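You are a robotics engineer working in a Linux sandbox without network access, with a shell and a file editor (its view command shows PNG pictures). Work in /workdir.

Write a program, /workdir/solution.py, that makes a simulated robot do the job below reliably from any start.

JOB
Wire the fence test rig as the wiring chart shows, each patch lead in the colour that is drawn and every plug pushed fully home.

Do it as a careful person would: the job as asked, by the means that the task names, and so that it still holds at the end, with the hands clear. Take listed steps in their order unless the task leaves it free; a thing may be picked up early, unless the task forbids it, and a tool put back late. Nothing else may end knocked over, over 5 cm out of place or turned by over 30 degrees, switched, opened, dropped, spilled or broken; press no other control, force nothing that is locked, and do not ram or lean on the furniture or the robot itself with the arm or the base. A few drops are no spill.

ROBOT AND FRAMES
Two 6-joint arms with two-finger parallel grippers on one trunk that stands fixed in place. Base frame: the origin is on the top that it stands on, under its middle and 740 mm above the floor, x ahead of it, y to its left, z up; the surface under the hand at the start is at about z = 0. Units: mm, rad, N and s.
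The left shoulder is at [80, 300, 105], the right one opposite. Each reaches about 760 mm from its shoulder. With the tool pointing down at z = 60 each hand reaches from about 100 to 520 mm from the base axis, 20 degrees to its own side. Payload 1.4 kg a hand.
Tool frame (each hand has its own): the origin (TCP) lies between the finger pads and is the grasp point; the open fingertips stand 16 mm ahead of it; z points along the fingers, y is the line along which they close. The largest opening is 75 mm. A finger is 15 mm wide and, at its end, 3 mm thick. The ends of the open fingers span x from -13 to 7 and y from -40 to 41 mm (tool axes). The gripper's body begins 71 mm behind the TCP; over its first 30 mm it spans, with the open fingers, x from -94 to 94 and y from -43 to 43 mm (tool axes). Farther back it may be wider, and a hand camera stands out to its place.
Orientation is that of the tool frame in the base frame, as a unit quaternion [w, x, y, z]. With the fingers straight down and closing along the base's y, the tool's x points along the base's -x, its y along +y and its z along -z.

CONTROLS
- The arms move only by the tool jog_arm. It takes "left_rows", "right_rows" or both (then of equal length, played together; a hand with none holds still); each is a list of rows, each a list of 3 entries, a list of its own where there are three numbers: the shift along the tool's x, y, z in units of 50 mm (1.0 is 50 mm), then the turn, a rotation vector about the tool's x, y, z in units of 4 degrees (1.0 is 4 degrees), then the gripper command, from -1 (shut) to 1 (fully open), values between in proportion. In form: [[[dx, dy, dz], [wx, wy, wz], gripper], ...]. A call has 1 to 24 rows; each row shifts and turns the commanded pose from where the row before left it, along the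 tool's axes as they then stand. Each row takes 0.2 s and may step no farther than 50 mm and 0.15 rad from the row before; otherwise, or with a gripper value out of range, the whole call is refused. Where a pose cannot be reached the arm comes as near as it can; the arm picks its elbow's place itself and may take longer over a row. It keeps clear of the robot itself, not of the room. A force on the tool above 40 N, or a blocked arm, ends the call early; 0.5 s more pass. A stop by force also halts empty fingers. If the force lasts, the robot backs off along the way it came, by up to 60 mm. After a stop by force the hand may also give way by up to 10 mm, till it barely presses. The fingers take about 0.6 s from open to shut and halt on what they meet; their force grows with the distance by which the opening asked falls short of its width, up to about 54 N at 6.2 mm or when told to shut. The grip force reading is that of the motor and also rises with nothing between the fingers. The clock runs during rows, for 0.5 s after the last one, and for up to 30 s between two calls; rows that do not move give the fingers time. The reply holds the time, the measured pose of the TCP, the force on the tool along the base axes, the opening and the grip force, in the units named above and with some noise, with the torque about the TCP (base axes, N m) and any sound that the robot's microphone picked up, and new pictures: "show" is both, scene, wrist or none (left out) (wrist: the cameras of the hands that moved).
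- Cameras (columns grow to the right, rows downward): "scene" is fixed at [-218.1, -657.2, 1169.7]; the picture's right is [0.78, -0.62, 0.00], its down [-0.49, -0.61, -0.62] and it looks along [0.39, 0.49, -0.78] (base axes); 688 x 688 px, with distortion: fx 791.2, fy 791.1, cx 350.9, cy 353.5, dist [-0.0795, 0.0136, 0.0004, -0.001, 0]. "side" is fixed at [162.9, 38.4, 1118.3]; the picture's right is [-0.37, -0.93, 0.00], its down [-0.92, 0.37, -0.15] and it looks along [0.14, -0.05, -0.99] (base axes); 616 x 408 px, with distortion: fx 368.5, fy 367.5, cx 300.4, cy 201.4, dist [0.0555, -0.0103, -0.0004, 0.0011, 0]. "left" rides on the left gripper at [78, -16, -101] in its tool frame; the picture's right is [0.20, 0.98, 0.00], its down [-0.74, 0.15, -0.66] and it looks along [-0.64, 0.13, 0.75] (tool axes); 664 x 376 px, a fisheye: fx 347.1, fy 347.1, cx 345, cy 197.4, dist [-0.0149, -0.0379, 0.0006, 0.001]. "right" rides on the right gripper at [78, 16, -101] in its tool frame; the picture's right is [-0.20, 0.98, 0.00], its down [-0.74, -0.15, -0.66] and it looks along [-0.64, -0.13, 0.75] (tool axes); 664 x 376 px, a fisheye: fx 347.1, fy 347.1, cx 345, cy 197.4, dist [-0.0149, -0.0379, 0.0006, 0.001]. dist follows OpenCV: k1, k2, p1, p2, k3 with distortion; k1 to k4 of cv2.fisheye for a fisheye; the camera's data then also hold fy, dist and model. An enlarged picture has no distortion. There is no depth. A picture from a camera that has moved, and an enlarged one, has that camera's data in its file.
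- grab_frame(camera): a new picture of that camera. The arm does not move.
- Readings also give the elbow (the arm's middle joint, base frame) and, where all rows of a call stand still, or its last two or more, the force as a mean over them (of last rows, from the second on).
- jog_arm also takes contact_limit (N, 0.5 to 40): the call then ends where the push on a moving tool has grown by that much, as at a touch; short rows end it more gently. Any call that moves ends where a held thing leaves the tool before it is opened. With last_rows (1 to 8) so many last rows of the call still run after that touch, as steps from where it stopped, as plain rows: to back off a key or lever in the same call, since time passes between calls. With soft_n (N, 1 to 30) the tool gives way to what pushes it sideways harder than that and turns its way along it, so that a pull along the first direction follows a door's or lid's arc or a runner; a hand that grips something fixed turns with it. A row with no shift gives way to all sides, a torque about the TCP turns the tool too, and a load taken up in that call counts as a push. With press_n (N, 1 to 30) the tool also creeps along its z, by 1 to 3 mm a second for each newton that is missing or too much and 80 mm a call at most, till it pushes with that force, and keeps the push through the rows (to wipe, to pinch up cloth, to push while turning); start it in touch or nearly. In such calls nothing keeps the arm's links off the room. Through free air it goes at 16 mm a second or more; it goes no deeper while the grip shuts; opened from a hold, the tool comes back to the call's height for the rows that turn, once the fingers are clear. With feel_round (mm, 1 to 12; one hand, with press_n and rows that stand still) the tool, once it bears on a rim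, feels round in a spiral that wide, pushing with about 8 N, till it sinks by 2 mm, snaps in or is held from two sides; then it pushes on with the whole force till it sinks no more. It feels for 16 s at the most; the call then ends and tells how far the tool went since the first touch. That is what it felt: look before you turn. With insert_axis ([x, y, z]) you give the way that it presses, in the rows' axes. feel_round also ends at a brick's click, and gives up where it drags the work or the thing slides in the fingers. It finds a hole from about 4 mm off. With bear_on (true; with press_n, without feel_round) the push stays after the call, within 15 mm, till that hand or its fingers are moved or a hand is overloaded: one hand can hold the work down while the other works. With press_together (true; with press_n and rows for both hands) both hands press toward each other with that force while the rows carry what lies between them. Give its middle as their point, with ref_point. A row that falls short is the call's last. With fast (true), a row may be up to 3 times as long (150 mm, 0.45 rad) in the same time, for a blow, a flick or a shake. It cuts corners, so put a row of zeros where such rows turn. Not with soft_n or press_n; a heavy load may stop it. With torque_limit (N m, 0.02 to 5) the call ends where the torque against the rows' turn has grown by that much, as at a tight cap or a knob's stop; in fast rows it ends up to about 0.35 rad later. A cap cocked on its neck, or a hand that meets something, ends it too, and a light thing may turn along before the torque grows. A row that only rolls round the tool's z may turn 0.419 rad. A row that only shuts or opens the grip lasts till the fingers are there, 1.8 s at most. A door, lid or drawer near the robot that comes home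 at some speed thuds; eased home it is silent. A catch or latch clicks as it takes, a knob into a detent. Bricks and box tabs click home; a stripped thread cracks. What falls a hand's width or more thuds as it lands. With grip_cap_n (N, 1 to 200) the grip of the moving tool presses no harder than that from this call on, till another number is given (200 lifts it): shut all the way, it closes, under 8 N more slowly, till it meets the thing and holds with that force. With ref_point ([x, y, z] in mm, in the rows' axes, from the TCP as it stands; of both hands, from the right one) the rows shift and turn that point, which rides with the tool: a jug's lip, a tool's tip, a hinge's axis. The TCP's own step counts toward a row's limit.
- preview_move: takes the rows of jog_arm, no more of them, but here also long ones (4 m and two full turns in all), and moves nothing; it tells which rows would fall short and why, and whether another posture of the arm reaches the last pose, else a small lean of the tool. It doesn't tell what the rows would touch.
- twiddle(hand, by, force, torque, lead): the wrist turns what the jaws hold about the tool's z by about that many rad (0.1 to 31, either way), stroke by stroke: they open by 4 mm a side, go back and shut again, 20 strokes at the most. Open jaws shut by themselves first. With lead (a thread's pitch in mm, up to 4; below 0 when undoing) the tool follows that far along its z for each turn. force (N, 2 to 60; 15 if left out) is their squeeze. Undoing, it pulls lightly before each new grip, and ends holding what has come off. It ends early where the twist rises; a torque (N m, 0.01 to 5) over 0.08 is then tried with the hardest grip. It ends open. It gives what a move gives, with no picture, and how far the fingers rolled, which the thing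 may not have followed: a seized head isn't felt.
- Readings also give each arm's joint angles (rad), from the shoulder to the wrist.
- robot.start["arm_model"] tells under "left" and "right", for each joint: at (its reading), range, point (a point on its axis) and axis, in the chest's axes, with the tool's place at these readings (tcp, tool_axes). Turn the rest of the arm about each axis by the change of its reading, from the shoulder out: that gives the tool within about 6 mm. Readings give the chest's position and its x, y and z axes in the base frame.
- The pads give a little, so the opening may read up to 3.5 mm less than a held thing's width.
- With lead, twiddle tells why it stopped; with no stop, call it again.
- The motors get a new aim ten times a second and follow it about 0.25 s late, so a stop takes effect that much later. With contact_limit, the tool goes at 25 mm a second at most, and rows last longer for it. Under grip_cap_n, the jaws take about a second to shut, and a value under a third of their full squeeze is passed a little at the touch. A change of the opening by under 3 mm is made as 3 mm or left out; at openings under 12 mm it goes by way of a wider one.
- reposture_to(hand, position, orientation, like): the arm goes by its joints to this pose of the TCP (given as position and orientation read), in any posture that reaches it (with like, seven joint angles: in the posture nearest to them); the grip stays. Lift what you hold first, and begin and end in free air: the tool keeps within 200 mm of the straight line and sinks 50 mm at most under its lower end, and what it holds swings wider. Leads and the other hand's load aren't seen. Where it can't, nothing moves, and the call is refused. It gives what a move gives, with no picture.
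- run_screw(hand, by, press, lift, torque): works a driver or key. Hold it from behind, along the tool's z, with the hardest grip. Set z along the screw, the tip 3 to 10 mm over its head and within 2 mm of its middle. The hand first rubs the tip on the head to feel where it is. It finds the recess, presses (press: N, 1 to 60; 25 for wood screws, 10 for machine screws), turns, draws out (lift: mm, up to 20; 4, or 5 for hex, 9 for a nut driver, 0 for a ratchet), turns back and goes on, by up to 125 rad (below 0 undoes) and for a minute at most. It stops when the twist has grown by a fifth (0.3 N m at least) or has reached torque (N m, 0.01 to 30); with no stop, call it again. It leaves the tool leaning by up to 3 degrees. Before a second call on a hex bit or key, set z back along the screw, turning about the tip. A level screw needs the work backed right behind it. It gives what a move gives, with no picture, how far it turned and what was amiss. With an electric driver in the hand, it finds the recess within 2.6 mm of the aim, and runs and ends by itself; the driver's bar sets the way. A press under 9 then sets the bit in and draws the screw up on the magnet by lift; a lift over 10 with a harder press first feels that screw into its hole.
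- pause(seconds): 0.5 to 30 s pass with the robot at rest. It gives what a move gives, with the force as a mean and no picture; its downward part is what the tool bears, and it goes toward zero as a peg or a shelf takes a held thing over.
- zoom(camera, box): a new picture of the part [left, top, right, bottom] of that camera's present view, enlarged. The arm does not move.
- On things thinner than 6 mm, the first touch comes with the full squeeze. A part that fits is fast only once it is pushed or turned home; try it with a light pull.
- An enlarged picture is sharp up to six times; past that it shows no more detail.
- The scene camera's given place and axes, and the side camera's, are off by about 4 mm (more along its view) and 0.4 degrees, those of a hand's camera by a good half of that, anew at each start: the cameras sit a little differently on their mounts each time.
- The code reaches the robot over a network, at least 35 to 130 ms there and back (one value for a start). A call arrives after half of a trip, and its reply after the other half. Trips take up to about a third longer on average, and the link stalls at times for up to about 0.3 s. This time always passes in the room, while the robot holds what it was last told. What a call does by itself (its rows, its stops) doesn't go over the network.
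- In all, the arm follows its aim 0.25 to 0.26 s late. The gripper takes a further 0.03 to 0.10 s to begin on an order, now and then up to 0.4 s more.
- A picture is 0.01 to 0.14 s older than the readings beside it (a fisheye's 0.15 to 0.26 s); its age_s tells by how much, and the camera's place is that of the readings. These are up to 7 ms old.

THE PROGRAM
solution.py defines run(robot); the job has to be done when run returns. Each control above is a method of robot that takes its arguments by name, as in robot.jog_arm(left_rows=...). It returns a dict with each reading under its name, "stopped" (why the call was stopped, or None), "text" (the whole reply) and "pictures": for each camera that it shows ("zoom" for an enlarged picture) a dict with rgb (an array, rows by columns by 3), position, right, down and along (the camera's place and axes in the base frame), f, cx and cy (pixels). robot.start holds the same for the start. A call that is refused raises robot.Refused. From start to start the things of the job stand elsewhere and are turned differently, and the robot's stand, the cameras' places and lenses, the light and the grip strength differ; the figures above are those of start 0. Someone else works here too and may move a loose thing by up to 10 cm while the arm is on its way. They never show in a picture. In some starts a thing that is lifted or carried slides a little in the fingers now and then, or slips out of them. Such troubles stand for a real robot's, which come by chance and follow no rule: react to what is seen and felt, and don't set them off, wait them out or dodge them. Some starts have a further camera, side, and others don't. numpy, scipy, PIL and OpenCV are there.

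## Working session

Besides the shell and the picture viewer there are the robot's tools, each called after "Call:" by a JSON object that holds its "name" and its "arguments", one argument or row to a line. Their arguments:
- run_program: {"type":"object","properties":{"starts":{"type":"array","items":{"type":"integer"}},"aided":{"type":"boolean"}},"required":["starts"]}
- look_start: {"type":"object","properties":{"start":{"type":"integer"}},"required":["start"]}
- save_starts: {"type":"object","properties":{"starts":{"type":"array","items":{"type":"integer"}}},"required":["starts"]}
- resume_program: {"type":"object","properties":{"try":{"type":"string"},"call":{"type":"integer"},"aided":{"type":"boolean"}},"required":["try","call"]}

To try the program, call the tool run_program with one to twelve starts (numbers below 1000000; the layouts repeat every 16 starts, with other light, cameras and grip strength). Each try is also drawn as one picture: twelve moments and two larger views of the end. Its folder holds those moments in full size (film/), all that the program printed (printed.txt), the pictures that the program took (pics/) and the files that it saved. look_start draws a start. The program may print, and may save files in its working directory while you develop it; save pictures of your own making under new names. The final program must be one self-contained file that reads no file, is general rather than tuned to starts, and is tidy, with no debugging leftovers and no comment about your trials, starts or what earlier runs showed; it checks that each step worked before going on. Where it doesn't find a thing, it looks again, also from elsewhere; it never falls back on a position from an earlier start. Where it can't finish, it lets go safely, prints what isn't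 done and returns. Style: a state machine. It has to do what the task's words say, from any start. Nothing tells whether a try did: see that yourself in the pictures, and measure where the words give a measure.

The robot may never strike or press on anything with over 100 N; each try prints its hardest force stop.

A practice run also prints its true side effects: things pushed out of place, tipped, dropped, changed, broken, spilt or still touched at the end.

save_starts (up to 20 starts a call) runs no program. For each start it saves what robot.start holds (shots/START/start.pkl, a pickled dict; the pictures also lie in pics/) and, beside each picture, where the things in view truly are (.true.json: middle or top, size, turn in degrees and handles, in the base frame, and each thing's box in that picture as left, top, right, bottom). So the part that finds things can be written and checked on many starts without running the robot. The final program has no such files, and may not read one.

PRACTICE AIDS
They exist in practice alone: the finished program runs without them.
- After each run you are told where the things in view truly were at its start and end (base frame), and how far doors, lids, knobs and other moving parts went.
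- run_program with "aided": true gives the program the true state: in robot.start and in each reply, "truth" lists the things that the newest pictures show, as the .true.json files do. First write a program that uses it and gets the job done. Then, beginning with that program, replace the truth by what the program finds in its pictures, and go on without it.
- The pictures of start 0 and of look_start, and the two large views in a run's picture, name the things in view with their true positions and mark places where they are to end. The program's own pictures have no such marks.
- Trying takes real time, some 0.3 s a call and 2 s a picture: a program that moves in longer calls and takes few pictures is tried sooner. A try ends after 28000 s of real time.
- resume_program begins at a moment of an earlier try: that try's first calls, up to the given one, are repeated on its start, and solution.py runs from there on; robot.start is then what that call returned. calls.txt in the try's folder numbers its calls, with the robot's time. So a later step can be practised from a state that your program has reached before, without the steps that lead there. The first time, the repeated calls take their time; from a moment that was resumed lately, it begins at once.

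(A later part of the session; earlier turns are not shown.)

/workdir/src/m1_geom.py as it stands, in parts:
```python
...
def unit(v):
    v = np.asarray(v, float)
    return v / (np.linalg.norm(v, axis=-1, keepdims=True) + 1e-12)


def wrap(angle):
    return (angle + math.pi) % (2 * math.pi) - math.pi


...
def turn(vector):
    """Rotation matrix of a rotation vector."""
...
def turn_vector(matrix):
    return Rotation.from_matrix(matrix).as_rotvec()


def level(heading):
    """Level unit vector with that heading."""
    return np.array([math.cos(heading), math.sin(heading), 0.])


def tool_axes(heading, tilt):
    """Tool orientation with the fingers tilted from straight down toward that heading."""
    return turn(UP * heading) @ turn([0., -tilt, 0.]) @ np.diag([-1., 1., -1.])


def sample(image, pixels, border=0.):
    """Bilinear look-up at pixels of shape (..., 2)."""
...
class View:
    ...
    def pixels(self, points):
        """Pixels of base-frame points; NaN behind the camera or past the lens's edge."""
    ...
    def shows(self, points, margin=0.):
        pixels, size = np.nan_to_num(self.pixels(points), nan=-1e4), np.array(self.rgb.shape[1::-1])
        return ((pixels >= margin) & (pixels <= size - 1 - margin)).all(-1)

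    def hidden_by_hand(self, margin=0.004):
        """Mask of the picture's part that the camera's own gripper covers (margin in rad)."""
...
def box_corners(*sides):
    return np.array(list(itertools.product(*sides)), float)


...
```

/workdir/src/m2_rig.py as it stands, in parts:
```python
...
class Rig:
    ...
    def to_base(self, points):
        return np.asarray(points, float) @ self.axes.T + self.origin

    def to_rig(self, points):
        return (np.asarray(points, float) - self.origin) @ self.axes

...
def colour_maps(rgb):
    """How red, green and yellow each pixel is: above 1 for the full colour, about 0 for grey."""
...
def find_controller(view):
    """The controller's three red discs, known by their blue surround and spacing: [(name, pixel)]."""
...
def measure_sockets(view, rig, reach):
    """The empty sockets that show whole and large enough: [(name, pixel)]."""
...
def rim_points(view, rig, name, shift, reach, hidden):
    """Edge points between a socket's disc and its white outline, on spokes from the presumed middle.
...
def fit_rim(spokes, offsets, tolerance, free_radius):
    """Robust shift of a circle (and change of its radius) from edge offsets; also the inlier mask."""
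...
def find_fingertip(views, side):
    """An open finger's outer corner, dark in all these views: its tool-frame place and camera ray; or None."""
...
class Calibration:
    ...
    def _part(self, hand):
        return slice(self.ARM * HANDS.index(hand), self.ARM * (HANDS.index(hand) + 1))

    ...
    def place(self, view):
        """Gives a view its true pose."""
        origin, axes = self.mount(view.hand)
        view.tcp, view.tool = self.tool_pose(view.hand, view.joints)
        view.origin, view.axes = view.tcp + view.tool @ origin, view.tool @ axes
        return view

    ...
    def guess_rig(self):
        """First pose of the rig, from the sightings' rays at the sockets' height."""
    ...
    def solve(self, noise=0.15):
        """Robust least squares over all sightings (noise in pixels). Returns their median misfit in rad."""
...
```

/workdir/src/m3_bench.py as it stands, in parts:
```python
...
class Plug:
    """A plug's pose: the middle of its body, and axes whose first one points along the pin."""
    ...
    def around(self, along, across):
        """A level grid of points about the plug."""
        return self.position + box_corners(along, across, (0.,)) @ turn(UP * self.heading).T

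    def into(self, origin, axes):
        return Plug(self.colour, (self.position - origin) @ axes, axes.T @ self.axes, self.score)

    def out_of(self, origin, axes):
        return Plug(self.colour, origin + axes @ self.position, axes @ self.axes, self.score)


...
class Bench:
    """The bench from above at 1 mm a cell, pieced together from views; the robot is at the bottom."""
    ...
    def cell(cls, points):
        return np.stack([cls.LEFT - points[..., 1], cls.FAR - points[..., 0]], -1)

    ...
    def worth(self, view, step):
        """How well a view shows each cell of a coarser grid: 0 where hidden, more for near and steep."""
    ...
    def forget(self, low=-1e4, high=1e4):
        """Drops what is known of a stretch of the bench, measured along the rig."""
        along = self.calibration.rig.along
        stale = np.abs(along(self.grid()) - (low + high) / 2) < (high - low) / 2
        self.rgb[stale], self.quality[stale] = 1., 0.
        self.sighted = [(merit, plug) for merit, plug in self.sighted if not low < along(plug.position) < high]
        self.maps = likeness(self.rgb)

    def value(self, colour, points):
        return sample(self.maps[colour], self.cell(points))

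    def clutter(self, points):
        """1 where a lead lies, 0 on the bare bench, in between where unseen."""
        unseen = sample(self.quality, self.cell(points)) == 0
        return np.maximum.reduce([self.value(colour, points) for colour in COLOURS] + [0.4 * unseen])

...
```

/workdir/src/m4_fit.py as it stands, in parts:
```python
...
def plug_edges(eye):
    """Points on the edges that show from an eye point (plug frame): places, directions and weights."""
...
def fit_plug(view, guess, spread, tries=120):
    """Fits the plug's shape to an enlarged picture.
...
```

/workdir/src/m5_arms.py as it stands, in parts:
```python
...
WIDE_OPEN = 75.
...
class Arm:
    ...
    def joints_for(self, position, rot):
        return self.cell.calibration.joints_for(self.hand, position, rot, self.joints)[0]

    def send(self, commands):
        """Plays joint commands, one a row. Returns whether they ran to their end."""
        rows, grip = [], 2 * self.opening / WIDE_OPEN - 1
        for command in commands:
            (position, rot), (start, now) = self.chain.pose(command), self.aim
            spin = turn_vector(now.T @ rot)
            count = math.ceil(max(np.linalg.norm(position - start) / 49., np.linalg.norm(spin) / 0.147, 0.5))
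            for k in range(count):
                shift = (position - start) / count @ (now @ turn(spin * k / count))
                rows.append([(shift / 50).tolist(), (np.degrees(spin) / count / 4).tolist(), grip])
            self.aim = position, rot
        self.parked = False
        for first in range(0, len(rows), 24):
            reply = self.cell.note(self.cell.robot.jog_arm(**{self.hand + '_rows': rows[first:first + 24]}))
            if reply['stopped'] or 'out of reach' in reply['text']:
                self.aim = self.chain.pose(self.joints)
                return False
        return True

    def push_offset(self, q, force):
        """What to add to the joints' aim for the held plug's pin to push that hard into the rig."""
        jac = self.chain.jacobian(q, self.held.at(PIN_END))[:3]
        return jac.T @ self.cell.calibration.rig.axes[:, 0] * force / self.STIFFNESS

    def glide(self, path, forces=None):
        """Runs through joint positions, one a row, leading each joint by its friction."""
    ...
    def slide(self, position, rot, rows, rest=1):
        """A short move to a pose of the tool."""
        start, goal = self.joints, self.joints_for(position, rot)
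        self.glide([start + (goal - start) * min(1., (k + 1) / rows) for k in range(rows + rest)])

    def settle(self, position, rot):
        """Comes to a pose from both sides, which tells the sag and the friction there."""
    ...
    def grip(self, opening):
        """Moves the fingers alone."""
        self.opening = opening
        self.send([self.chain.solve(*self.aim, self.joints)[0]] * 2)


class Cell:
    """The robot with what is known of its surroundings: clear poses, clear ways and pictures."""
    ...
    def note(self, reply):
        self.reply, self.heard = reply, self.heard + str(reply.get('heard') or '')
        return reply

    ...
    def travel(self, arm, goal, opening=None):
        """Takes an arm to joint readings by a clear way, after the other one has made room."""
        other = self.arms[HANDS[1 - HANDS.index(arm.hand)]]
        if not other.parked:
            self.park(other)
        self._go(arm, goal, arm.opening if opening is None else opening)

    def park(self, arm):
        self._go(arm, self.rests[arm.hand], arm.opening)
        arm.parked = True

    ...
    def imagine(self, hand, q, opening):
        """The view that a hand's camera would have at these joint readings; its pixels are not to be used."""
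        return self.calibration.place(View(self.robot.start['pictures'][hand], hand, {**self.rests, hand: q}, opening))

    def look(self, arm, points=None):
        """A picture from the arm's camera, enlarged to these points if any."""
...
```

```bash
cd /workdir; python - <<'E'
p='src/m5_arms.py'; s=open(p).read()
old=s[s.index("    def send(self, commands):"):s.index("    def push_offset")]
new='''    def play(self, steps):
        """Plays rows of (shift, turn). Returns whether they ran to their end."""
        grip, self.parked = 2 * self.opening / WIDE_OPEN - 1, False
        rows = [[(shift / 50).tolist(), (np.degrees(spin) / 4).tolist(), grip] for shift, spin in steps]
        for first in range(0, len(rows), 24):
            reply = self.cell.note(self.cell.robot.jog_arm(**{self.hand + '_rows': rows[first:first + 24]}))
            if reply['stopped'] or 'out of reach' in reply['text']:
                self.aim = self.chain.pose(self.joints)
                return False
        return True

    def send(self, commands):
        """Aims the joints at these angles, one set a row."""
        steps = []
        for command in commands:
            (position, rot), (start, now) = self.chain.pose(command), self.aim
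            spin = turn_vector(now.T @ rot)
            count = math.ceil(max(np.linalg.norm(position - start) / 49., np.linalg.norm(spin) / 0.147, 0.5))
            steps += [((position - start) / count @ now @ turn(spin * k / count), spin / count) for k in range(count)]
            self.aim = position, rot
        return self.play(steps)

'''
s=s.replace(old,new)
s=s.replace("        self.send([self.chain.solve(*self.aim, self.joints)[0]] * 2)\n","        self.play([(0 * UP, 0 * UP)] * 2)\n")
open(p,'w').write(s)
E
cat > src/m6_plan.py <<'E'


# ---------------------------------------------------------------- pairing the plugs and choosing the next move

PLUGGING_TILT = math.radians(40.)  # of the fingers, so that the hand stays clear of the boxes
PICK_OPENING, HOVER = 27., 27.
SEATED = 15.  # depth of the pin in a socket
LONGEST_SPAN = 262.  # between a lead's plugs; beyond it one drags the other


@dataclasses.dataclass(eq=False)
class Lead:
    """Each end is a loose Plug or a socket's name; the cable turns anticlockwise from the first to the second."""
    colour: str
    ends: list
    path: np.ndarray = None

    @property
    def loose(self):
        return [k for k, end in enumerate(self.ends) if isinstance(end, Plug)]


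@dataclasses.dataclass
class Move:
    """Takes one end of a lead to its socket or, if a spot is given, to that spot on the bench."""
    lead: Lead
    end: int
    socket: str
    hand: str
    tilt: float = PLUGGING_TILT
    backward: bool = False
    spot: np.ndarray = None

    @property
    def plug(self):
        return self.lead.ends[self.end]


def grasp_pose(plug, tilt=PLUGGING_TILT, backward=False, lift=0.8):
    """Tool pose round a lying plug, with the fingertips that far above its underside."""
    heading = plug.heading + math.pi * backward
    rot = tool_axes(heading, tilt)
    position = plug.position - level(heading) * (3. + 8. * tilt / PLUGGING_TILT)
    position[2] += lift - REST_HEIGHT - (rot @ FINGERTIP)[2]
    return position, rot


def holding_pose(held, position, heading):
    """Tool pose that holds a plug level, with its middle at a position."""
    pin = held.axes[:, 0]
    up = unit(np.cross(pin, [0., 1., 0.]))
    up *= -np.sign(up[2])
    rot = turn(UP * heading) @ np.array([pin, np.cross(up, pin), up])
    return position - rot @ held.position, rot


def plugging_pose(held, rig, hole, offset):
    """Tool pose with the held pin's tip at an offset (rig axes) from a hole."""
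    return holding_pose(held, hole + rig.axes @ (np.array(offset, float) - [PIN_END, 0., 0.]), rig.heading)


def end_point(rig, end):
    """Where the cable leaves a loose plug, or the plug in a socket."""
    return end.at(-RELIEF_END) if isinstance(end, Plug) else rig.socket(end) - 35 * rig.axes[:, 0]


def pairings(bench, colour, plugs, known, all_seen):
    """Ways to join two ends by a cable, as (cost, Lead): by tracing it, or as they were joined before."""
    rig, options = bench.calibration.rig, []
    started = [lead for lead in known if len(lead.loose) == 1]
    anchors = [lead.ends[1 - lead.loose[0]] for lead in started]
    for index, plug in enumerate(plugs):
        others = plugs[index + 1:]
        goals = [(end_point(rig, other), other.heading, 1.) for other in others]
        goals += [(end_point(rig, name) + 12 * rig.axes[:, 0], rig.heading, 4.) for name in anchors]
        traces = bench.trace(colour, end_point(rig, plug), plug.heading + math.pi, goals) if goals else []
        for other, trace in zip(others, traces):
            cost, path = trace or (99., None)
            steps = np.diff(path, axis=0) if trace else np.ones((2, 2))
            clockwise = wrap(np.diff(np.arctan2(steps[:, 1], steps[:, 0]))).sum() < 0
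            options.append((cost, Lead(colour, [other, plug] if clockwise else [plug, other], path)))
            for lead, ends in itertools.product(known, ([plug, other], [other, plug])):
                if len(lead.loose) == 2:
                    moved = sum(((a.position - b.position) ** 2).sum() for a, b in zip(ends, lead.ends))
                    options.append((6. + moved / 15. ** 2, Lead(colour, ends, path if cost < 25 else lead.path)))
        for lead, name, trace in zip(started, anchors, traces[len(others):]):
            cost, path = trace or (99., None)
            moved = ((plug.position - lead.ends[lead.loose[0]].position) ** 2).sum()
            within = np.linalg.norm(end_point(rig, plug) - end_point(rig, name)) < CABLE_LENGTH + 10
            ends = [plug if isinstance(end, Plug) else end for end in lead.ends]
            options.append((min(cost, 6. + moved / 15. ** 2, 18. + cost / 50 if within and all_seen else 99.),
                            Lead(colour, ends, path if cost < 40 else None)))
    return options


def find_leads(bench, colour, known):
    """The leads of one colour that still have a loose end."""
    wires = [wire for wire in CHART if wire[2] == colour]
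    missing = sum(name not in bench.filled for wire in wires for name in wire[:2])
    untouched = sum(not set(wire) & set(bench.filled) for wire in wires)
    plugs = sorted(bench.plugs(colour), key=lambda plug: -plug.score)[:missing + 2] if missing else []
    options = pairings(bench, colour, plugs, [lead for lead in known if lead.colour == colour], len(plugs) == missing)
    options = [(22. - cost - 10 * sum(max(0., 1.1 - lead.ends[k].score) for k in lead.loose), lead)
               for cost, lead in options]

    def best(rest, room):
        if not rest:
            return 0., []
        gain, lead = rest[0]
        left = room - (len(lead.loose) == 2)
        more, leads = best([option for option in rest[1:] if not set(option[1].ends) & set(lead.ends)], left)
        return max((gain + more if left >= 0 else -1., [lead] + leads), best(rest[1:], room), key=lambda way: way[0])

    return best([option for option in options if option[0] > 0], untouched)[1]


def arch(rig, wire):
    """Roughly where the cable of a finished wire will lie."""
    left, right = SOCKETS[wire[0]][0], SOCKETS[wire[1]][0]
    angles = np.linspace(0., math.pi, 80)
    across = (left + right) / 2 - (right - left) / 2 * np.sign(np.cos(angles)) * np.abs(np.cos(angles)) ** 0.8
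    curves = [np.stack([-35. - depth * np.sin(angles) ** 0.8, -across, 0 * across], 1) for depth in range(60, 180, 4)]
    return rig.to_base(min(curves, key=lambda curve: abs(
        np.linalg.norm(np.diff(curve, axis=0), axis=1).sum() - CABLE_LENGTH + 12)))


class Planner:
    """Chooses which plug goes where next, and with which hand."""

    def __init__(self, cell, bench):
        self.cell, self.bench, self.rig = cell, bench, cell.calibration.rig
        self.setbacks = []

    def troubles(self, plug):
        """How often an attempt on the plug that lies here has failed."""
        return sum(np.linalg.norm(place - plug.position) < 18 for place in self.setbacks)

    def assign(self, leads):
        """The wire for each lead: the one it has begun, else the least way from where it lies."""
        wires = {}
        for colour in COLOURS:
            free = [wire for wire in CHART if wire[2] == colour and not set(wire) & set(self.cell.filled)]
            fresh = [lead for lead in leads if lead.colour == colour and len(lead.loose) == 2]
            wires.update(zip(fresh, min(itertools.permutations(free, len(fresh)), key=lambda order: sum(
                (self.rig.along(end.position) - SOCKETS[name][0]) ** 2
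                for lead, wire in zip(fresh, order) for end, name in zip(lead.ends, wire)))))
        for lead in leads:
            if len(lead.loose) == 1:
                wires[lead] = next(wire for wire in CHART if lead.ends[1 - lead.loose[0]] in wire)
        return wires

    def crowding(self, plug):
        """The cost of what lies across a plug, or where the fingers have to go."""
        sides = [self.bench.clutter(plug.around(np.arange(-22, 19, 2), (side * 14, side * 16))) for side in (-1, 1)]
        top = plug.around(np.arange(-12, 11, 1), (-1.5, 0, 1.5))
        across = max(self.bench.value(colour, top).reshape(-1, 3).mean(1).max()
                     for colour in COLOURS if colour != plug.colour)
        return (40. * np.clip(2 * across - 0.7, 0, 1) + 20. * min(side.max() for side in sides) ** 2
                + 12. * sum(side.mean() for side in sides))

    def burden(self, lead, leads):
        """How many times other loose leads lie over this one."""
        count = 0
        for other in leads:
            if other.colour != lead.colour and other.path is not None and lead.path is not None:
                fine = [np.linspace(path[:-1], path[1:], 4, endpoint=False).reshape(-1, 2)
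                        for path in (lead.path, other.path)]
                shared = fine[0][cKDTree(fine[1]).query(fine[0])[0] < 1.3]
                if len(shared):
                    count += self.bench.value(other.colour, shared).mean() > self.bench.value(lead.colour, shared).mean()
        return count

    def covering(self, wire, lead, leads):
        """The cost of laying a wire's cable over the plugs of other loose leads."""
        curve = arch(self.rig, wire)[:, :2]
        gaps = [np.linalg.norm(curve - other.ends[k].at(-4.)[:2], axis=1).min()
                for other in leads if other is not lead for k in other.loose]
        return sum(22. * math.exp(-0.5 * (gap / 28.) ** 2) for gap in gaps)

    def can_grasp(self, hand, plug, tilt=PLUGGING_TILT, backward=False):
        position, rot = grasp_pose(plug, tilt, backward)
        return all(self.cell.reach(hand, position + UP * rise, rot, PICK_OPENING, 3.) is not None
                   for rise in (0., HOVER))

    def plugging_hand(self, plug, socket):
        """A hand that can take this plug straight to a socket, or None."""
        held, hole = plug.into(*grasp_pose(plug)), self.rig.socket(socket)
        for hand in HANDS if plug.position[1] + hole[1] > 0 else HANDS[::-1]:
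            if self.can_grasp(hand, plug) and all(
                    self.cell.reach(hand, *plugging_pose(held, self.rig, hole, (depth, 0, 0)), 14., 1.) is not None
                    for depth in (-12., SEATED)):
                return hand
        return None

    def spots(self, along):
        """Places on the bench for a plug, the clear ones near that distance along the rig first."""
        spots = []
        for depth, shift in itertools.product(range(55, 220, 12), range(-72, 73, 12)):
            spot = Plug('', self.rig.to_base([-depth, -along - shift, REST_HEIGHT]), self.rig.axes)
            near = self.bench.clutter(spot.around(np.arange(-24, 31, 2), np.arange(-14, 15, 2))).mean()
            wide = self.bench.clutter(spot.around(np.arange(-45, 41, 3), np.arange(-27, 28, 3))).mean()
            before = min([99.] + [abs(along + shift - SOCKETS[name][0]) for name in self.cell.filled])
            spots.append((300 * near + 100 * wide + 0.15 * abs(shift) + 0.05 * abs(depth - 110)
                          + 30 * (before < 30 and depth < 110) + 20 * self.troubles(spot), spot))
        return [spot for _, spot in sorted(spots, key=lambda entry: entry[0])]

    def shift_move(self, lead, end, socket, along):
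        """A move that lays a plug down straight, near that distance along the rig; or None."""
        plug = lead.ends[end]
        hands = HANDS if self.rig.to_base([0., -along, 0.])[1] > 0 else HANDS[::-1]
        grips = [grip for grip in itertools.product((PLUGGING_TILT, 0.35, 0.), (False, True), hands)
                 if self.can_grasp(grip[2], plug, *grip[:2])]
        for spot in self.spots(along)[:60] if grips else []:
            for tilt, backward, hand in grips:
                if self.can_grasp(hand, spot, tilt, backward) and any(self.can_grasp(each, spot) for each in HANDS):
                    return Move(lead, end, socket, hand, tilt, backward, spot.position)
        return None

    def choose(self, leads):
        """The best next move, or None."""
        options = []
        for lead, wire in self.assign(leads).items():
            fresh = len(lead.loose) == 2
            shared = 8. * self.burden(lead, leads) + self.covering(wire, lead, leads) if fresh else -70.
            for end in lead.loose:
                plug, other, way = lead.ends[end], end_point(self.rig, lead.ends[1 - end]), 2 * end - 1
                socket = wire[end] if fresh else next(name for name in wire[:2] if name not in self.cell.filled)
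                cost = shared + self.crowding(plug) + 30. * self.troubles(plug)
                cost += 0.5 * self.crowding(lead.ends[1 - end]) if fresh else 0.
                span = np.linalg.norm(end_point(self.rig, socket) - other)
                lead_over = (SOCKETS[socket][0] - self.rig.along(other)) * way
                if not fresh or (lead_over > 22 and span < LONGEST_SPAN):
                    options.append((cost + max(0., span - 100) / 25 * fresh, lead, end, socket, None))
                    options.append((cost + 25., lead, end, socket, SOCKETS[socket][0]))
                else:
                    along = self.rig.along(other) + way * np.clip(lead_over, 50., LONGEST_SPAN - 50)
                    progress = abs(along - self.rig.along(plug.position))
                    options.append((cost + 30. - 0.1 * min(progress, 150.), lead, end, socket, along))
        for _, lead, end, socket, along in sorted(options, key=lambda option: option[0]):
            hand = self.plugging_hand(lead.ends[end], socket) if along is None else None
            move = Move(lead, end, socket, hand) if hand else along is not None and self.shift_move(lead, end, socket, along)
            if move:
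                return move
        return None
E
cat > src/m7_job.py <<'E'


# ---------------------------------------------------------------- the job, as a state machine

class State(enum.Enum):
    CALIBRATE = enum.auto()
    SURVEY = enum.auto()
    CHOOSE = enum.auto()
    INSPECT = enum.auto()
    GRASP = enum.auto()
    AIM = enum.auto()
    SEEK = enum.auto()
    PRESS = enum.auto()
    RELEASE = enum.auto()
    LAY_DOWN = enum.auto()
    RECOVER = enum.auto()
    FINISH = enum.auto()
    DONE = enum.auto()


class Job:
    """One method for each state; each returns the next state."""
    SEARCH_POSES = [  # of the left hand (x, y, z, heading, tilt), mirrored for the right
        (240, 130, 140, -0.3, 0.5), (260, 60, 120, -0.1, 0.45), (220, 220, 170, -0.6, 0.5), (200, 120, 170, 0., 0.6),
        (280, 100, 150, 0.3, 0.4), (280, 100, 150, -0.7, 0.4)]
    CALIBRATION_POSES = [  # of the left hand (distance from the rig, y, z, heading, tilt, roll)
        (190, 40, 90, -0.5, 0.7, -0.43), (110, 40, 90, 0., 0., 0.), (110, 170, 90, -0.5, 0.35, 0.43),
        (270, 170, 160, 0., 0.7, -0.43), (110, 170, 90, 0.5, 0.7, -0.43), (110, 170, 90, 0.5, 0.7, 0.43),
        (110, 300, 90, -0.5, 0.7, -0.43), (90, 250, 70, 0., 0.7, 0.)]
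    ENOUGH = 0.55  # a view's worth at which the bench is seen well

    def __init__(self, robot):
        self.cell = Cell(robot)
        self.calibration = self.cell.calibration
        self.bench = self.planner = self.rig = self.move = self.arm = self.hole = None
        self.posts, self.leads = [], []
        self.moves = self.searches = self.recoveries = self.attempts = 0

    def run(self, state=State.CALIBRATE):
        while state is not State.DONE:
            try:
                state = getattr(self, state.name.lower())()
            except (Blocked, self.cell.robot.Refused) as trouble:
                print('%s: %s' % (state.name.lower(), trouble))
                self.recoveries += 1
                state = State.DONE if state is State.FINISH else State.RECOVER

    # -------- getting to know the rig

    def calibrate(self):
        if not all(self.find_rig(arm) and self.calibrate_arm(arm) for arm in self.cell.arms.values()):
            print('The rig was not found.')
            return State.FINISH
        for view in list(self.calibration.sightings):
            self.calibration.note(view, measure_sockets(view, self.calibration.rig, 3.))
        self.calibration.solve()
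        self.rig, self.bench = self.calibration.rig, Bench(self.calibration, self.cell.filled)
        self.planner = Planner(self.cell, self.bench)
        for hand, depth, y, heading in itertools.product(HANDS, range(70, 360, 70), range(-60, 570, 90), (-0.9, 0., 0.9)):
            position = np.array([self.rig.origin[0] - depth, y * self.cell.arms[hand].side, 160.])
            q = self.cell.reach(hand, position, tool_axes(heading, 0.1), 0., 25.)
            if q is not None:
                self.posts.append((hand, q, position, self.bench.worth(self.cell.imagine(hand, q, 0.), Bench.COARSE)))
        return State.SURVEY

    def find_rig(self, arm):
        """Looks about until this arm's camera has seen the charge controller twice."""
        count = 0
        for x, y, z, heading, tilt in self.SEARCH_POSES:
            q = self.cell.reach(arm.hand, np.array([x, y * arm.side, z]), tool_axes(heading * arm.side, tilt),
                                WIDE_OPEN, 20.)
            if q is not None and count < 2:
                self.cell.travel(arm, q)
                view = self.cell.look(arm)
                self.calibration.note(view, find_controller(view))
                count += view in self.calibration.sightings
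        if count:
            if self.calibration.rig is None:
                self.calibration.guess_rig()
            self.calibration.solve(1.5)
        return count > 0

    def calibrate_arm(self, arm):
        """Measures the sockets from many sides, and the fingertips in the same pictures."""
        calibration = self.calibration
        views = [view for view in calibration.sightings if view.hand == arm.hand]
        for view in views:
            calibration.note(view, measure_sockets(view, calibration.rig, 8.))
        calibration.solve(0.3)
        for distance, y, z, heading, tilt, roll in self.CALIBRATION_POSES:
            rot = tool_axes(heading * arm.side, 0.) @ turn([-roll * arm.side, 0., 0.]) @ turn([0., -tilt, 0.])
            face = calibration.rig.socket('BAT -')[0]
            choices = [self.cell.reach(arm.hand, np.array([face - distance - back, y * arm.side, z + back / 2]), rot,
                                       WIDE_OPEN, 30.) for back in (0., 25., 50.)]
            for q in [q for q in choices if q is not None][:1]:
                self.cell.travel(arm, q)
                views.append(self.cell.look(arm))
                calibration.note(views[-1], measure_sockets(views[-1], calibration.rig, 10.))
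                calibration.solve(0.3)
        tips = [find_fingertip([calibration.place(view) for view in views], side) for side in (-1, 1)]
        calibration.fingertips += [(arm.hand,) + tip for tip in tips if tip is not None]
        return calibration.solve(0.3) < 0.02 and sum(view in calibration.sightings for view in views) >= 4

    # -------- finding the leads

    def survey(self):
        """Takes pictures from above until the parts of the bench that may have changed are seen."""
        grid, posts = Bench.grid(Bench.COARSE), list(self.posts)
        wanted = np.where(self.rig.to_rig(grid)[..., 0] > -250, 1., 0.5)
        variety = np.random.default_rng(self.moves + self.searches).uniform(1 - 0.25 * min(self.searches, 2), 1, len(posts))
        posts = list(zip(posts, variety))
        while posts:
            quality = cv2.resize(self.bench.quality, grid.shape[1::-1], interpolation=cv2.INTER_AREA)
            gains = [(wanted * np.maximum(np.minimum(post[3], self.ENOUGH) - quality, 0) * (1 - quality / 0.6)).sum()
                     for post, _ in posts]
            if max(gains) < 9.:
                break
            ways = [np.linalg.norm(self.cell.arms[post[0]].pose[0] - post[2]) + 250 * self.cell.arms[post[0]].parked
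                    for post, _ in posts]
            (hand, q, _, _), _ = posts.pop(int(np.argmax(
                [gain * luck / (1 + way / 900) for gain, way, (_, luck) in zip(gains, ways, posts)])))
            self.cell.travel(self.cell.arms[hand], q, 0.)
            self.bench.add(self.cell.look(self.cell.arms[hand]))
        return State.CHOOSE

    def choose(self):
        if len(self.cell.filled) == len(SOCKETS) or self.moves >= 60:
            return State.FINISH
        found = [lead for colour in COLOURS for lead in find_leads(self.bench, colour, self.leads)]
        anchored = {end for lead in found for end in lead.ends}
        lost = [lead for lead in self.leads if len(lead.loose) == 1 and lead.ends[1 - lead.loose[0]] not in anchored]
        complete = sum(len(lead.loose) for lead in found) + len(self.cell.filled) == len(SOCKETS)
        self.move = self.planner.choose(found) if complete or self.searches else None
        if self.move is None:
            self.searches += 1
            self.bench.forget()
            return State.SURVEY if self.searches <= 3 else State.FINISH
        self.leads, self.arm = found + lost, self.cell.arms[self.move.hand]
        self.moves, self.searches, self.attempts = self.moves + 1, 0, 0
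        return State.INSPECT

    def disturbed(self):
        """Forgets the stretch of the bench that the present move may have changed."""
        move = self.move
        points = [end_point(self.rig, end) for end in move.lead.ends] + [self.arm.pose[0]]
        points += [] if move.lead.path is None else [np.r_[point, 0.] for point in move.lead.path]
        along = self.rig.along(np.array(points))
        self.bench.forget(along.min() - 50, along.max() + 50)

    def setback(self, what):
        print('%s %s plug' % (what, self.move.plug.colour))
        self.planner.setbacks.append(self.move.plug.position)
        self.disturbed()
        return State.SURVEY

    # -------- picking a plug up

    def inspect(self):
        """Hovers over the plug and measures how it lies."""
        move, arm = self.move, self.arm
        position, rot = grasp_pose(move.plug, move.tilt, move.backward)
        self.cell.travel(arm, self.cell.reach(arm.hand, position + HOVER * UP, rot, PICK_OPENING, 0.), PICK_OPENING)
        arm.settle(position + HOVER * UP, rot)
        view = self.cell.look(arm, move.plug.around((-28, 0, 30), (-19, 19)))
        plug = fit_plug(view, move.plug, (3.5, 3., 2., 0.2, 0.06, 0.09))
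        if plug.score < 0.55 or not shows_colour(view, plug):
            return self.setback('Could not make out a')
        plug.position[2] = max(REST_HEIGHT, plug.position[2] - 1.2)
        move.lead.ends[move.end] = plug
        return State.GRASP

    def grasp(self):
        move, arm = self.move, self.arm
        position, rot = grasp_pose(move.plug, move.tilt, move.backward, 0.8 + 3.7 * (self.planner.troubles(move.plug) % 2))
        arm.slide(position + 19 * UP, rot, 2)
        arm.slide(position, rot, 4, 2)
        lying = move.plug.into(*arm.pose)
        arm.grip(0.)
        if not self.holding():
            arm.grip(PICK_OPENING - 4)
            arm.slide(position + HOVER * UP, rot, 3)
            return self.setback('Got no clean hold of a')
        pin = unit(lying.axes[:, 0] * [1, 0, 1])
        arm.held = Plug(lying.colour, lying.position * [1, 0, 1], np.array([pin, [0, 1, 0], np.cross(pin, [0, 1, 0])]).T)
        return State.AIM if move.spot is None else State.LAY_DOWN

    def holding(self):
        return 12.2 < self.arm.width < 15.2

    # -------- plugging it in

    def tip(self):
        """The held pin's tip from the hole, in the rig's axes."""
        return (self.arm.held.out_of(*self.arm.pose).at(PIN_END) - self.hole) @ self.rig.axes

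    def joints_at(self, offset):
        return self.arm.joints_for(*plugging_pose(self.arm.held, self.rig, self.hole, offset))

    def aim(self):
        """Holds the pin before the socket and measures both in one picture."""
        arm, name = self.arm, self.move.socket
        self.attempts += 1
        self.hole = self.rig.socket(name) if self.attempts == 1 else self.hole
        pose = plugging_pose(arm.held, self.rig, self.hole, (-10., 0., 0.))
        goal = self.cell.reach(arm.hand, *pose, 14., 3.)
        if self.attempts > 6 or goal is None or self.cell.reach(
                arm.hand, *plugging_pose(arm.held, self.rig, self.hole, (SEATED, 0., 0.)), 14., 1.) is None:
            return State.LAY_DOWN
        if self.attempts == 1:
            self.cell.travel(arm, goal)
        else:
            arm.slide(*pose, 3, 0)
        arm.settle(*pose)
        if not self.holding():
            return State.RECOVER
        names = sorted(SOCKETS, key=lambda other: (abs(SOCKETS[other][0] - SOCKETS[name][0]), other in self.cell.filled))[:2]
        guess = arm.held.out_of(*arm.pose)
        view = self.cell.look(arm, np.vstack([centre + box_corners((0,), (-15, 15), (-15, 15)) for centre in (
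            guess.at(-BODY_HALF), self.rig.socket(names[0]), self.rig.socket(names[1]))]))
        plug = fit_plug(view, guess, (3., 0.6, 3., 0.2, 0.12, 0.015))
        if plug.score < 0.5:
            return State.AIM
        arm.held, self.hole = plug.into(view.tcp, view.tool), self.rig.socket(name) + socket_shift(view, self.rig, names, plug)
        turned = np.linalg.norm(turn_vector(plugging_pose(arm.held, self.rig, self.hole, 0 * UP)[1] @ pose[1].T))
        return State.SEEK if np.linalg.norm(self.tip()[1:]) < 5. and turned < 0.06 else State.AIM

    def seek(self):
        """Wipes the pin lightly over the socket in a spiral, and feels whether it has sunk in."""
        wide = 3.2 + 0.4 * self.attempts
        self.arm.glide([self.joints_at((depth, 0., 0.)) for depth in (-8., -6., -4., -4.)])
        offsets = [(-2., 0., 0.), (0., 0., 0.), (1., 0., 0.)] + [
            (1., radius * math.cos(0.9 * k), radius * math.sin(0.9 * k)) for k, radius in enumerate(np.linspace(0.6, wide, 21))]
        self.arm.glide([self.joints_at(offset) for offset in offsets], [0., 0., 1.] + [2.] * 21)
        self.cell.heard = ''
        if self.push(9.) and self.tip()[0] > 5.:
            return State.PRESS
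        return self.draw_back()

    def push(self, force, depth=10., rows=2):
        """Pushes the pin straight on. Returns whether the arm ran to its end."""
        arm = self.arm
        q, start = self.joints_at(np.r_[depth, self.line]), arm.chain.solve(*arm.aim, arm.joints)[0]
        goal = q + arm.bias + arm.push_offset(q, force)
        return arm.send([start + (goal - start) * min(1., (k + 1) / rows) for k in range(rows + 2)])

    def draw_back(self):
        self.push(0., -10., 5)
        return State.AIM if self.holding() else State.RECOVER

    def press(self):
        """Pushes harder and harder until the plug snaps home."""
        for force in (15., 19., 23., 27., 31.):
            if 'snap' in self.cell.heard or not self.push(force):
                break
        self.push(0., SEATED, 5)
        if 'snap' in self.cell.heard or self.tip()[0] > SEATED - 2.5:
            return State.RELEASE
        return self.draw_back()

    def release(self):
        """Lets go, and checks in a picture that the plug sits flush."""
        arm, move = self.arm, self.move
        guess, (position, rot) = arm.held.out_of(*arm.pose), arm.pose
        arm.grip(24.)
        view = self.cell.look(arm, guess.at(-BODY_HALF) + box_corners((0, 27), (-16, 16), (-16, 16)))
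        plug = fit_plug(view, guess, (3., 1.5, 1.5, 0.2, 0.04, 0.04))
        arm.held = None
        arm.slide(position + 30 * UP - 5 * self.rig.axes[:, 0], rot, 3, 0)
        self.cell.filled.append(move.socket)
        self.disturbed()
        move.lead.ends[move.end] = move.socket
        return State.SURVEY

    # -------- putting things down

    def lay_down(self):
        """Lays the held plug on the move's spot, or on a clear one nearby."""
        arm, move = self.arm, self.move
        spots = [spot.position for spot in self.planner.spots(self.rig.along(arm.pose[0]))]
        for spot in spots if move.spot is None else [move.spot] + spots:
            position, rot = holding_pose(arm.held, spot + 1.5 * UP, self.rig.heading)
            position[2] = max(position[2], 1. - (rot @ FINGERTIP)[2])
            over = self.cell.reach(arm.hand, position + 20 * UP, rot, PICK_OPENING, 4.)
            if over is not None and self.cell.reach(arm.hand, position, rot, PICK_OPENING, 4.) is not None:
                self.cell.travel(arm, over)
                arm.slide(position, rot, 4)
                break
        laid, arm.held = arm.held.out_of(*arm.pose), None
        arm.grip(PICK_OPENING)
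        position, rot = arm.pose
        arm.slide(position + HOVER * UP, rot, 3, 0)
        self.disturbed()
        move.lead.ends[move.end] = laid
        return State.SURVEY

    def recover(self):
        """After a drop or a stop: lets go safely and looks at the whole bench anew."""
        if self.bench is None or self.recoveries > 12:
            return State.FINISH
        self.bench.forget()
        if self.arm is not None and self.arm.held is not None:
            if self.holding():
                self.move.spot = None
                return State.LAY_DOWN
            print('Lost hold of a %s plug' % self.arm.held.colour)
            self.arm.held = None
            self.arm.grip(PICK_OPENING)
        return State.SURVEY

    def finish(self):
        for arm in self.cell.arms.values():
            if not arm.parked:
                self.cell.park(arm)
        undone = ['%s to %s (%s)' % wire for wire in CHART if not set(wire[:2]) <= set(self.cell.filled)]
        print('Not wired: ' + '; '.join(undone) if undone else 'The rig is wired as the chart shows.')
        return State.DONE


def run(robot):
    Job(robot).run()
E
python - <<'E'
p='/workdir/src/m7_job.py'; s=open(p).read()
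s=s.replace("        self.cell.heard = ''\n        if self.push(9.)","        self.cell.heard, self.line = '', self.tip()[1:]\n        if self.push(9.)")
s=s.replace("self.arm = self.hole = None","self.arm = self.hole = self.line = None")
open(p,'w').write(s)
E
cat >> src/m4_fit.py <<'E'


def shows_colour(view, plug):
    """Whether the picture has the plug's colour where its body is."""
    rgb = sample(view.rgb, view.pixels(plug.position + box_corners(np.arange(-10, 11, 2), (-3, 0, 3), (0, 3))))
    tints = {colour: np.median(tint) for colour, tint in colour_maps(rgb).items()}
    if max(tints.values()) > 0.3:
        return max(tints, key=tints.get) == plug.colour
    return plug.colour == 'black' and np.median(rgb) < 0.8 * np.percentile(view.rgb.min(-1), 85)


def socket_shift(view, rig, names, plug):
    """How far these sockets' rims show from where they are expected, behind a held plug."""
    corners = view.pixels(plug.position + box_corners((-BODY_HALF, BODY_HALF), (-7, 7), (-7, 7)) @ plug.axes.T)
    hidden = view.hidden_by_hand(0.).astype(np.uint8)
    cv2.fillConvexPoly(hidden, cv2.convexHull(np.nan_to_num(corners).astype(np.int32)), 1)
    shift = np.zeros(2)
    for reach, tolerance in ((3.5, 0.5), (1., 0.25)):
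        spokes, offsets = map(np.concatenate, zip(*[rim_points(view, rig, name, shift, reach, hidden) for name in names]))
        if len(offsets) < 14:
            return 0 * UP
        change, inliers = fit_rim(spokes, offsets, tolerance, False)
        shift = shift + change[:2]
    firm = np.linalg.eigvalsh(spokes[inliers].T @ spokes[inliers])[0] > 1.5
    return rig.axes @ np.r_[0., shift] if firm and inliers.sum() >= 14 else 0 * UP
E
cat > dev/dbg.py <<'E'


# ======== development harness (not part of the final program)
import pickle, time, traceback, os
np.set_printoptions(precision=1, suppress=True, linewidth=200)
LOG, NOTES, SNAPS = [], [], []
STOP_AFTER = 99
def say(*a):
    NOTES.append('[%d] ' % len(LOG) + ' '.join(str(x) for x in a))
_print = print
def print(*a):
    say('PRINT', *a); _print('[%d]' % len(LOG), *a)
class Rec:
    def __init__(s, robot, replay=()):
        s.r = robot; s.Refused = robot.Refused; s.replay = list(replay); s.start = robot.start
    def __getattr__(s, name):
        def call(**kw):
            rep = s.replay.pop(0)[2] if s.replay else getattr(s.r, name)(**kw)
            LOG.append((name, kw, rep))
            if rep.get('stopped') or 'out of reach' in rep['text']: say('STOP', rep.get('stopped'), [k + str(v) for k, v in rep.items() if 'reach' in k])
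            if rep.get('heard'): say('heard', rep['heard'])
            return rep
        return call
def top_image(job):
    b = job.bench; im = np.clip(b.rgb[..., ::-1] * 150, 0, 255).astype(np.uint8).copy(); im[b.quality == 0] = (70, 30, 70)
    P = lambda p: tuple(int(round(x)) for x in Bench.cell(np.asarray(p)[:2]))
    for n in SOCKETS: cv2.circle(im, P(job.rig.socket(n)), 5, (255, 255, 255), -1 if n in job.cell.filled else 1)
    for l in job.leads:
        for p in (l.path if l.path is not None else [])[::2]: cv2.circle(im, P(p), 1, (255, 255, 255), -1)
        for k in l.loose: cv2.putText(im, 'LR'[k], P(l.ends[k].at(34)), 0, 0.4, (255, 255, 255), 1)
    for c in COLOURS:
        for p in b.plugs(c): cv2.arrowedLine(im, P(p.position), P(p.at(28)), (255, 255, 0), 1)
    m = job.move
    if m: cv2.arrowedLine(im, P(m.plug.position), P(job.rig.socket(m.socket) if m.spot is None else m.spot), (0, 255, 255), 1, tipLength=0.05)
    cv2.putText(im, 'move %d call %d' % (job.moves, len(LOG)), (5, 20), 0, 0.6, (255, 255, 255), 1)
    return im
def draw_fit(v, p):
    im = np.clip(v.rgb[..., ::-1], 0, 255).astype(np.uint8).copy()
    pl, _, _ = plug_edges((v.origin - p.position) @ p.axes)
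    for x in v.pixels(p.position + pl @ p.axes.T):
        if np.isfinite(x).all(): cv2.circle(im, (int(x[0] * 16), int(x[1] * 16)), 28, (255, 255, 0), -1, cv2.LINE_AA, 4)
    im = im[::-1, ::-1].copy(); cv2.putText(im, '%d %s %.2f' % (len(LOG), CUR[0], p.score), (5, 30), 0, 1.0, (0, 255, 255), 2)
    return im
CUR = ['']
def wrapf(owner, name, after):
    f = owner[name] if isinstance(owner, dict) else getattr(owner, name)
    def g(*a, **k):
        r = f(*a, **k); after(r, *a, **k); return r
    if isinstance(owner, dict): owner[name] = g
    else: setattr(owner, name, g)
def _fit(p, v, g, *a, **k):
    say('  fit %.2f' % p.score, p.colour, p.position, 'moved', (p.position - g.position) @ g.axes, np.degrees(turn_vector(g.axes.T @ p.axes)), 'in hand', (p.position - v.tcp) @ v.tool @ tool_axes(0, PLUGGING_TILT).T)
    cv2.imwrite('fit_%04d.jpg' % len(LOG), draw_fit(v, p))
wrapf(globals(), 'fit_plug', _fit)
wrapf(globals(), 'socket_shift', lambda r, *a: say('  ring', r))
wrapf(Arm, 'settle', lambda r, s, p, rot: say('  settle err', s.pose[0] - p, 'bias', s.bias * 1000, 'fric', s.friction * 1000))
wrapf(Arm, 'slide', lambda r, s, p, rot, *a: say('  slide err', s.pose[0] - p, np.degrees(turn_vector(s.pose[1] @ rot.T)), 'tipz %.1f' % (s.pose[0] + s.pose[1] @ FINGERTIP)[2]))
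wrapf(Arm, 'grip', lambda r, s, o: say('  grip', o, s.width, s.cell.reply[s.hand + '_grip_force']))
wrapf(Job, 'push', lambda r, s, f, *a: say('  push', f, s.tip(), s.cell.reply.get(s.arm.hand + '_mean force')))
def _state(name):
    f = getattr(Job, name)
    def g(s):
        CUR[0] = name; t0 = time.process_time(); n0 = len(LOG)
        if name == 'survey' and s.moves >= STOP_AFTER: f(s); s.move = None; cv2.imwrite('top_end.jpg', top_image(s)); return State.FINISH
        r = f(s); extra = ''
        if name == 'choose':
            m = s.move if r is State.INSPECT else None; s.move, keep = m, s.move
            cv2.imwrite('top_%04d.jpg' % len(LOG), top_image(s)); s.move = keep
            if m: extra = 'MOVE %d: %s %s end %d u=%.0f hd=%.0f -> %s %s' % (s.moves, m.hand, m.lead.colour, m.end, s.rig.along(m.plug.position), np.degrees(m.plug.heading), m.socket, '' if m.spot is None else 'spot u=%.0f tilt %.1f %s' % (s.rig.along(m.spot), m.tilt, m.backward))
        if name == 'calibrate':
            for h in HANDS:
                a = s.calibration.values[s.calibration._part(h)]; say('  ', h, np.degrees(a[:6]), np.degrees(a[6:9]), a[9:12], np.degrees(a[12:15]), a[15:])
            extra = str(s.calibration.values[-3:] * [1, 1, 57.3]) + ' tips %d posts %d sightings %s' % (len(s.calibration.fingertips), len(s.posts), [len(x[0]) for x in s.calibration.sightings.values()])
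        if name in ('aim', 'seek') and s.arm.held is not None and s.hole is not None: extra = 'tip %s' % s.tip()
        say(name, '->', r.name, 't=%.0f cpu=%.1f calls=%d' % (s.cell.reply['time'], time.process_time() - t0, len(LOG) - n0), extra)
        return r
    setattr(Job, name, g)
for _s in State:
    if _s is not State.DONE: _state(_s.name.lower())
REPLAY = None
def run(robot):
    t0 = time.time(); replay = []; start = robot.start
    if REPLAY:
        old = pickle.load(open('/workdir/runs/%s/log.pkl' % REPLAY[0], 'rb')); start = old[0]; replay = old[1][:REPLAY[1]]
    rec = Rec(robot, replay); rec.start = start
    try:
        job = Job(rec); job.run()
    except Exception:
        print(traceback.format_exc()[-1500:])
    finally:
        say('real %.0f s' % (time.time() - t0))
        open('notes.txt', 'w').write('\n'.join(NOTES) + '\n')
        pickle.dump((start, LOG), open('log.pkl', 'wb'))
E
cat > dev/mk.sh <<'E'
#!/bin/bash
# usage: mk.sh [python statements appended]
cd /workdir; cat src/m*.py dev/dbg.py > solution.py; for a in "$@"; do echo "$a" >> solution.py; done; python -m py_compile solution.py && wc -l solution.py
E
chmod +x dev/mk.sh; dev/mk.sh "STOP_AFTER=2"
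```

```text
1743 solution.py
```

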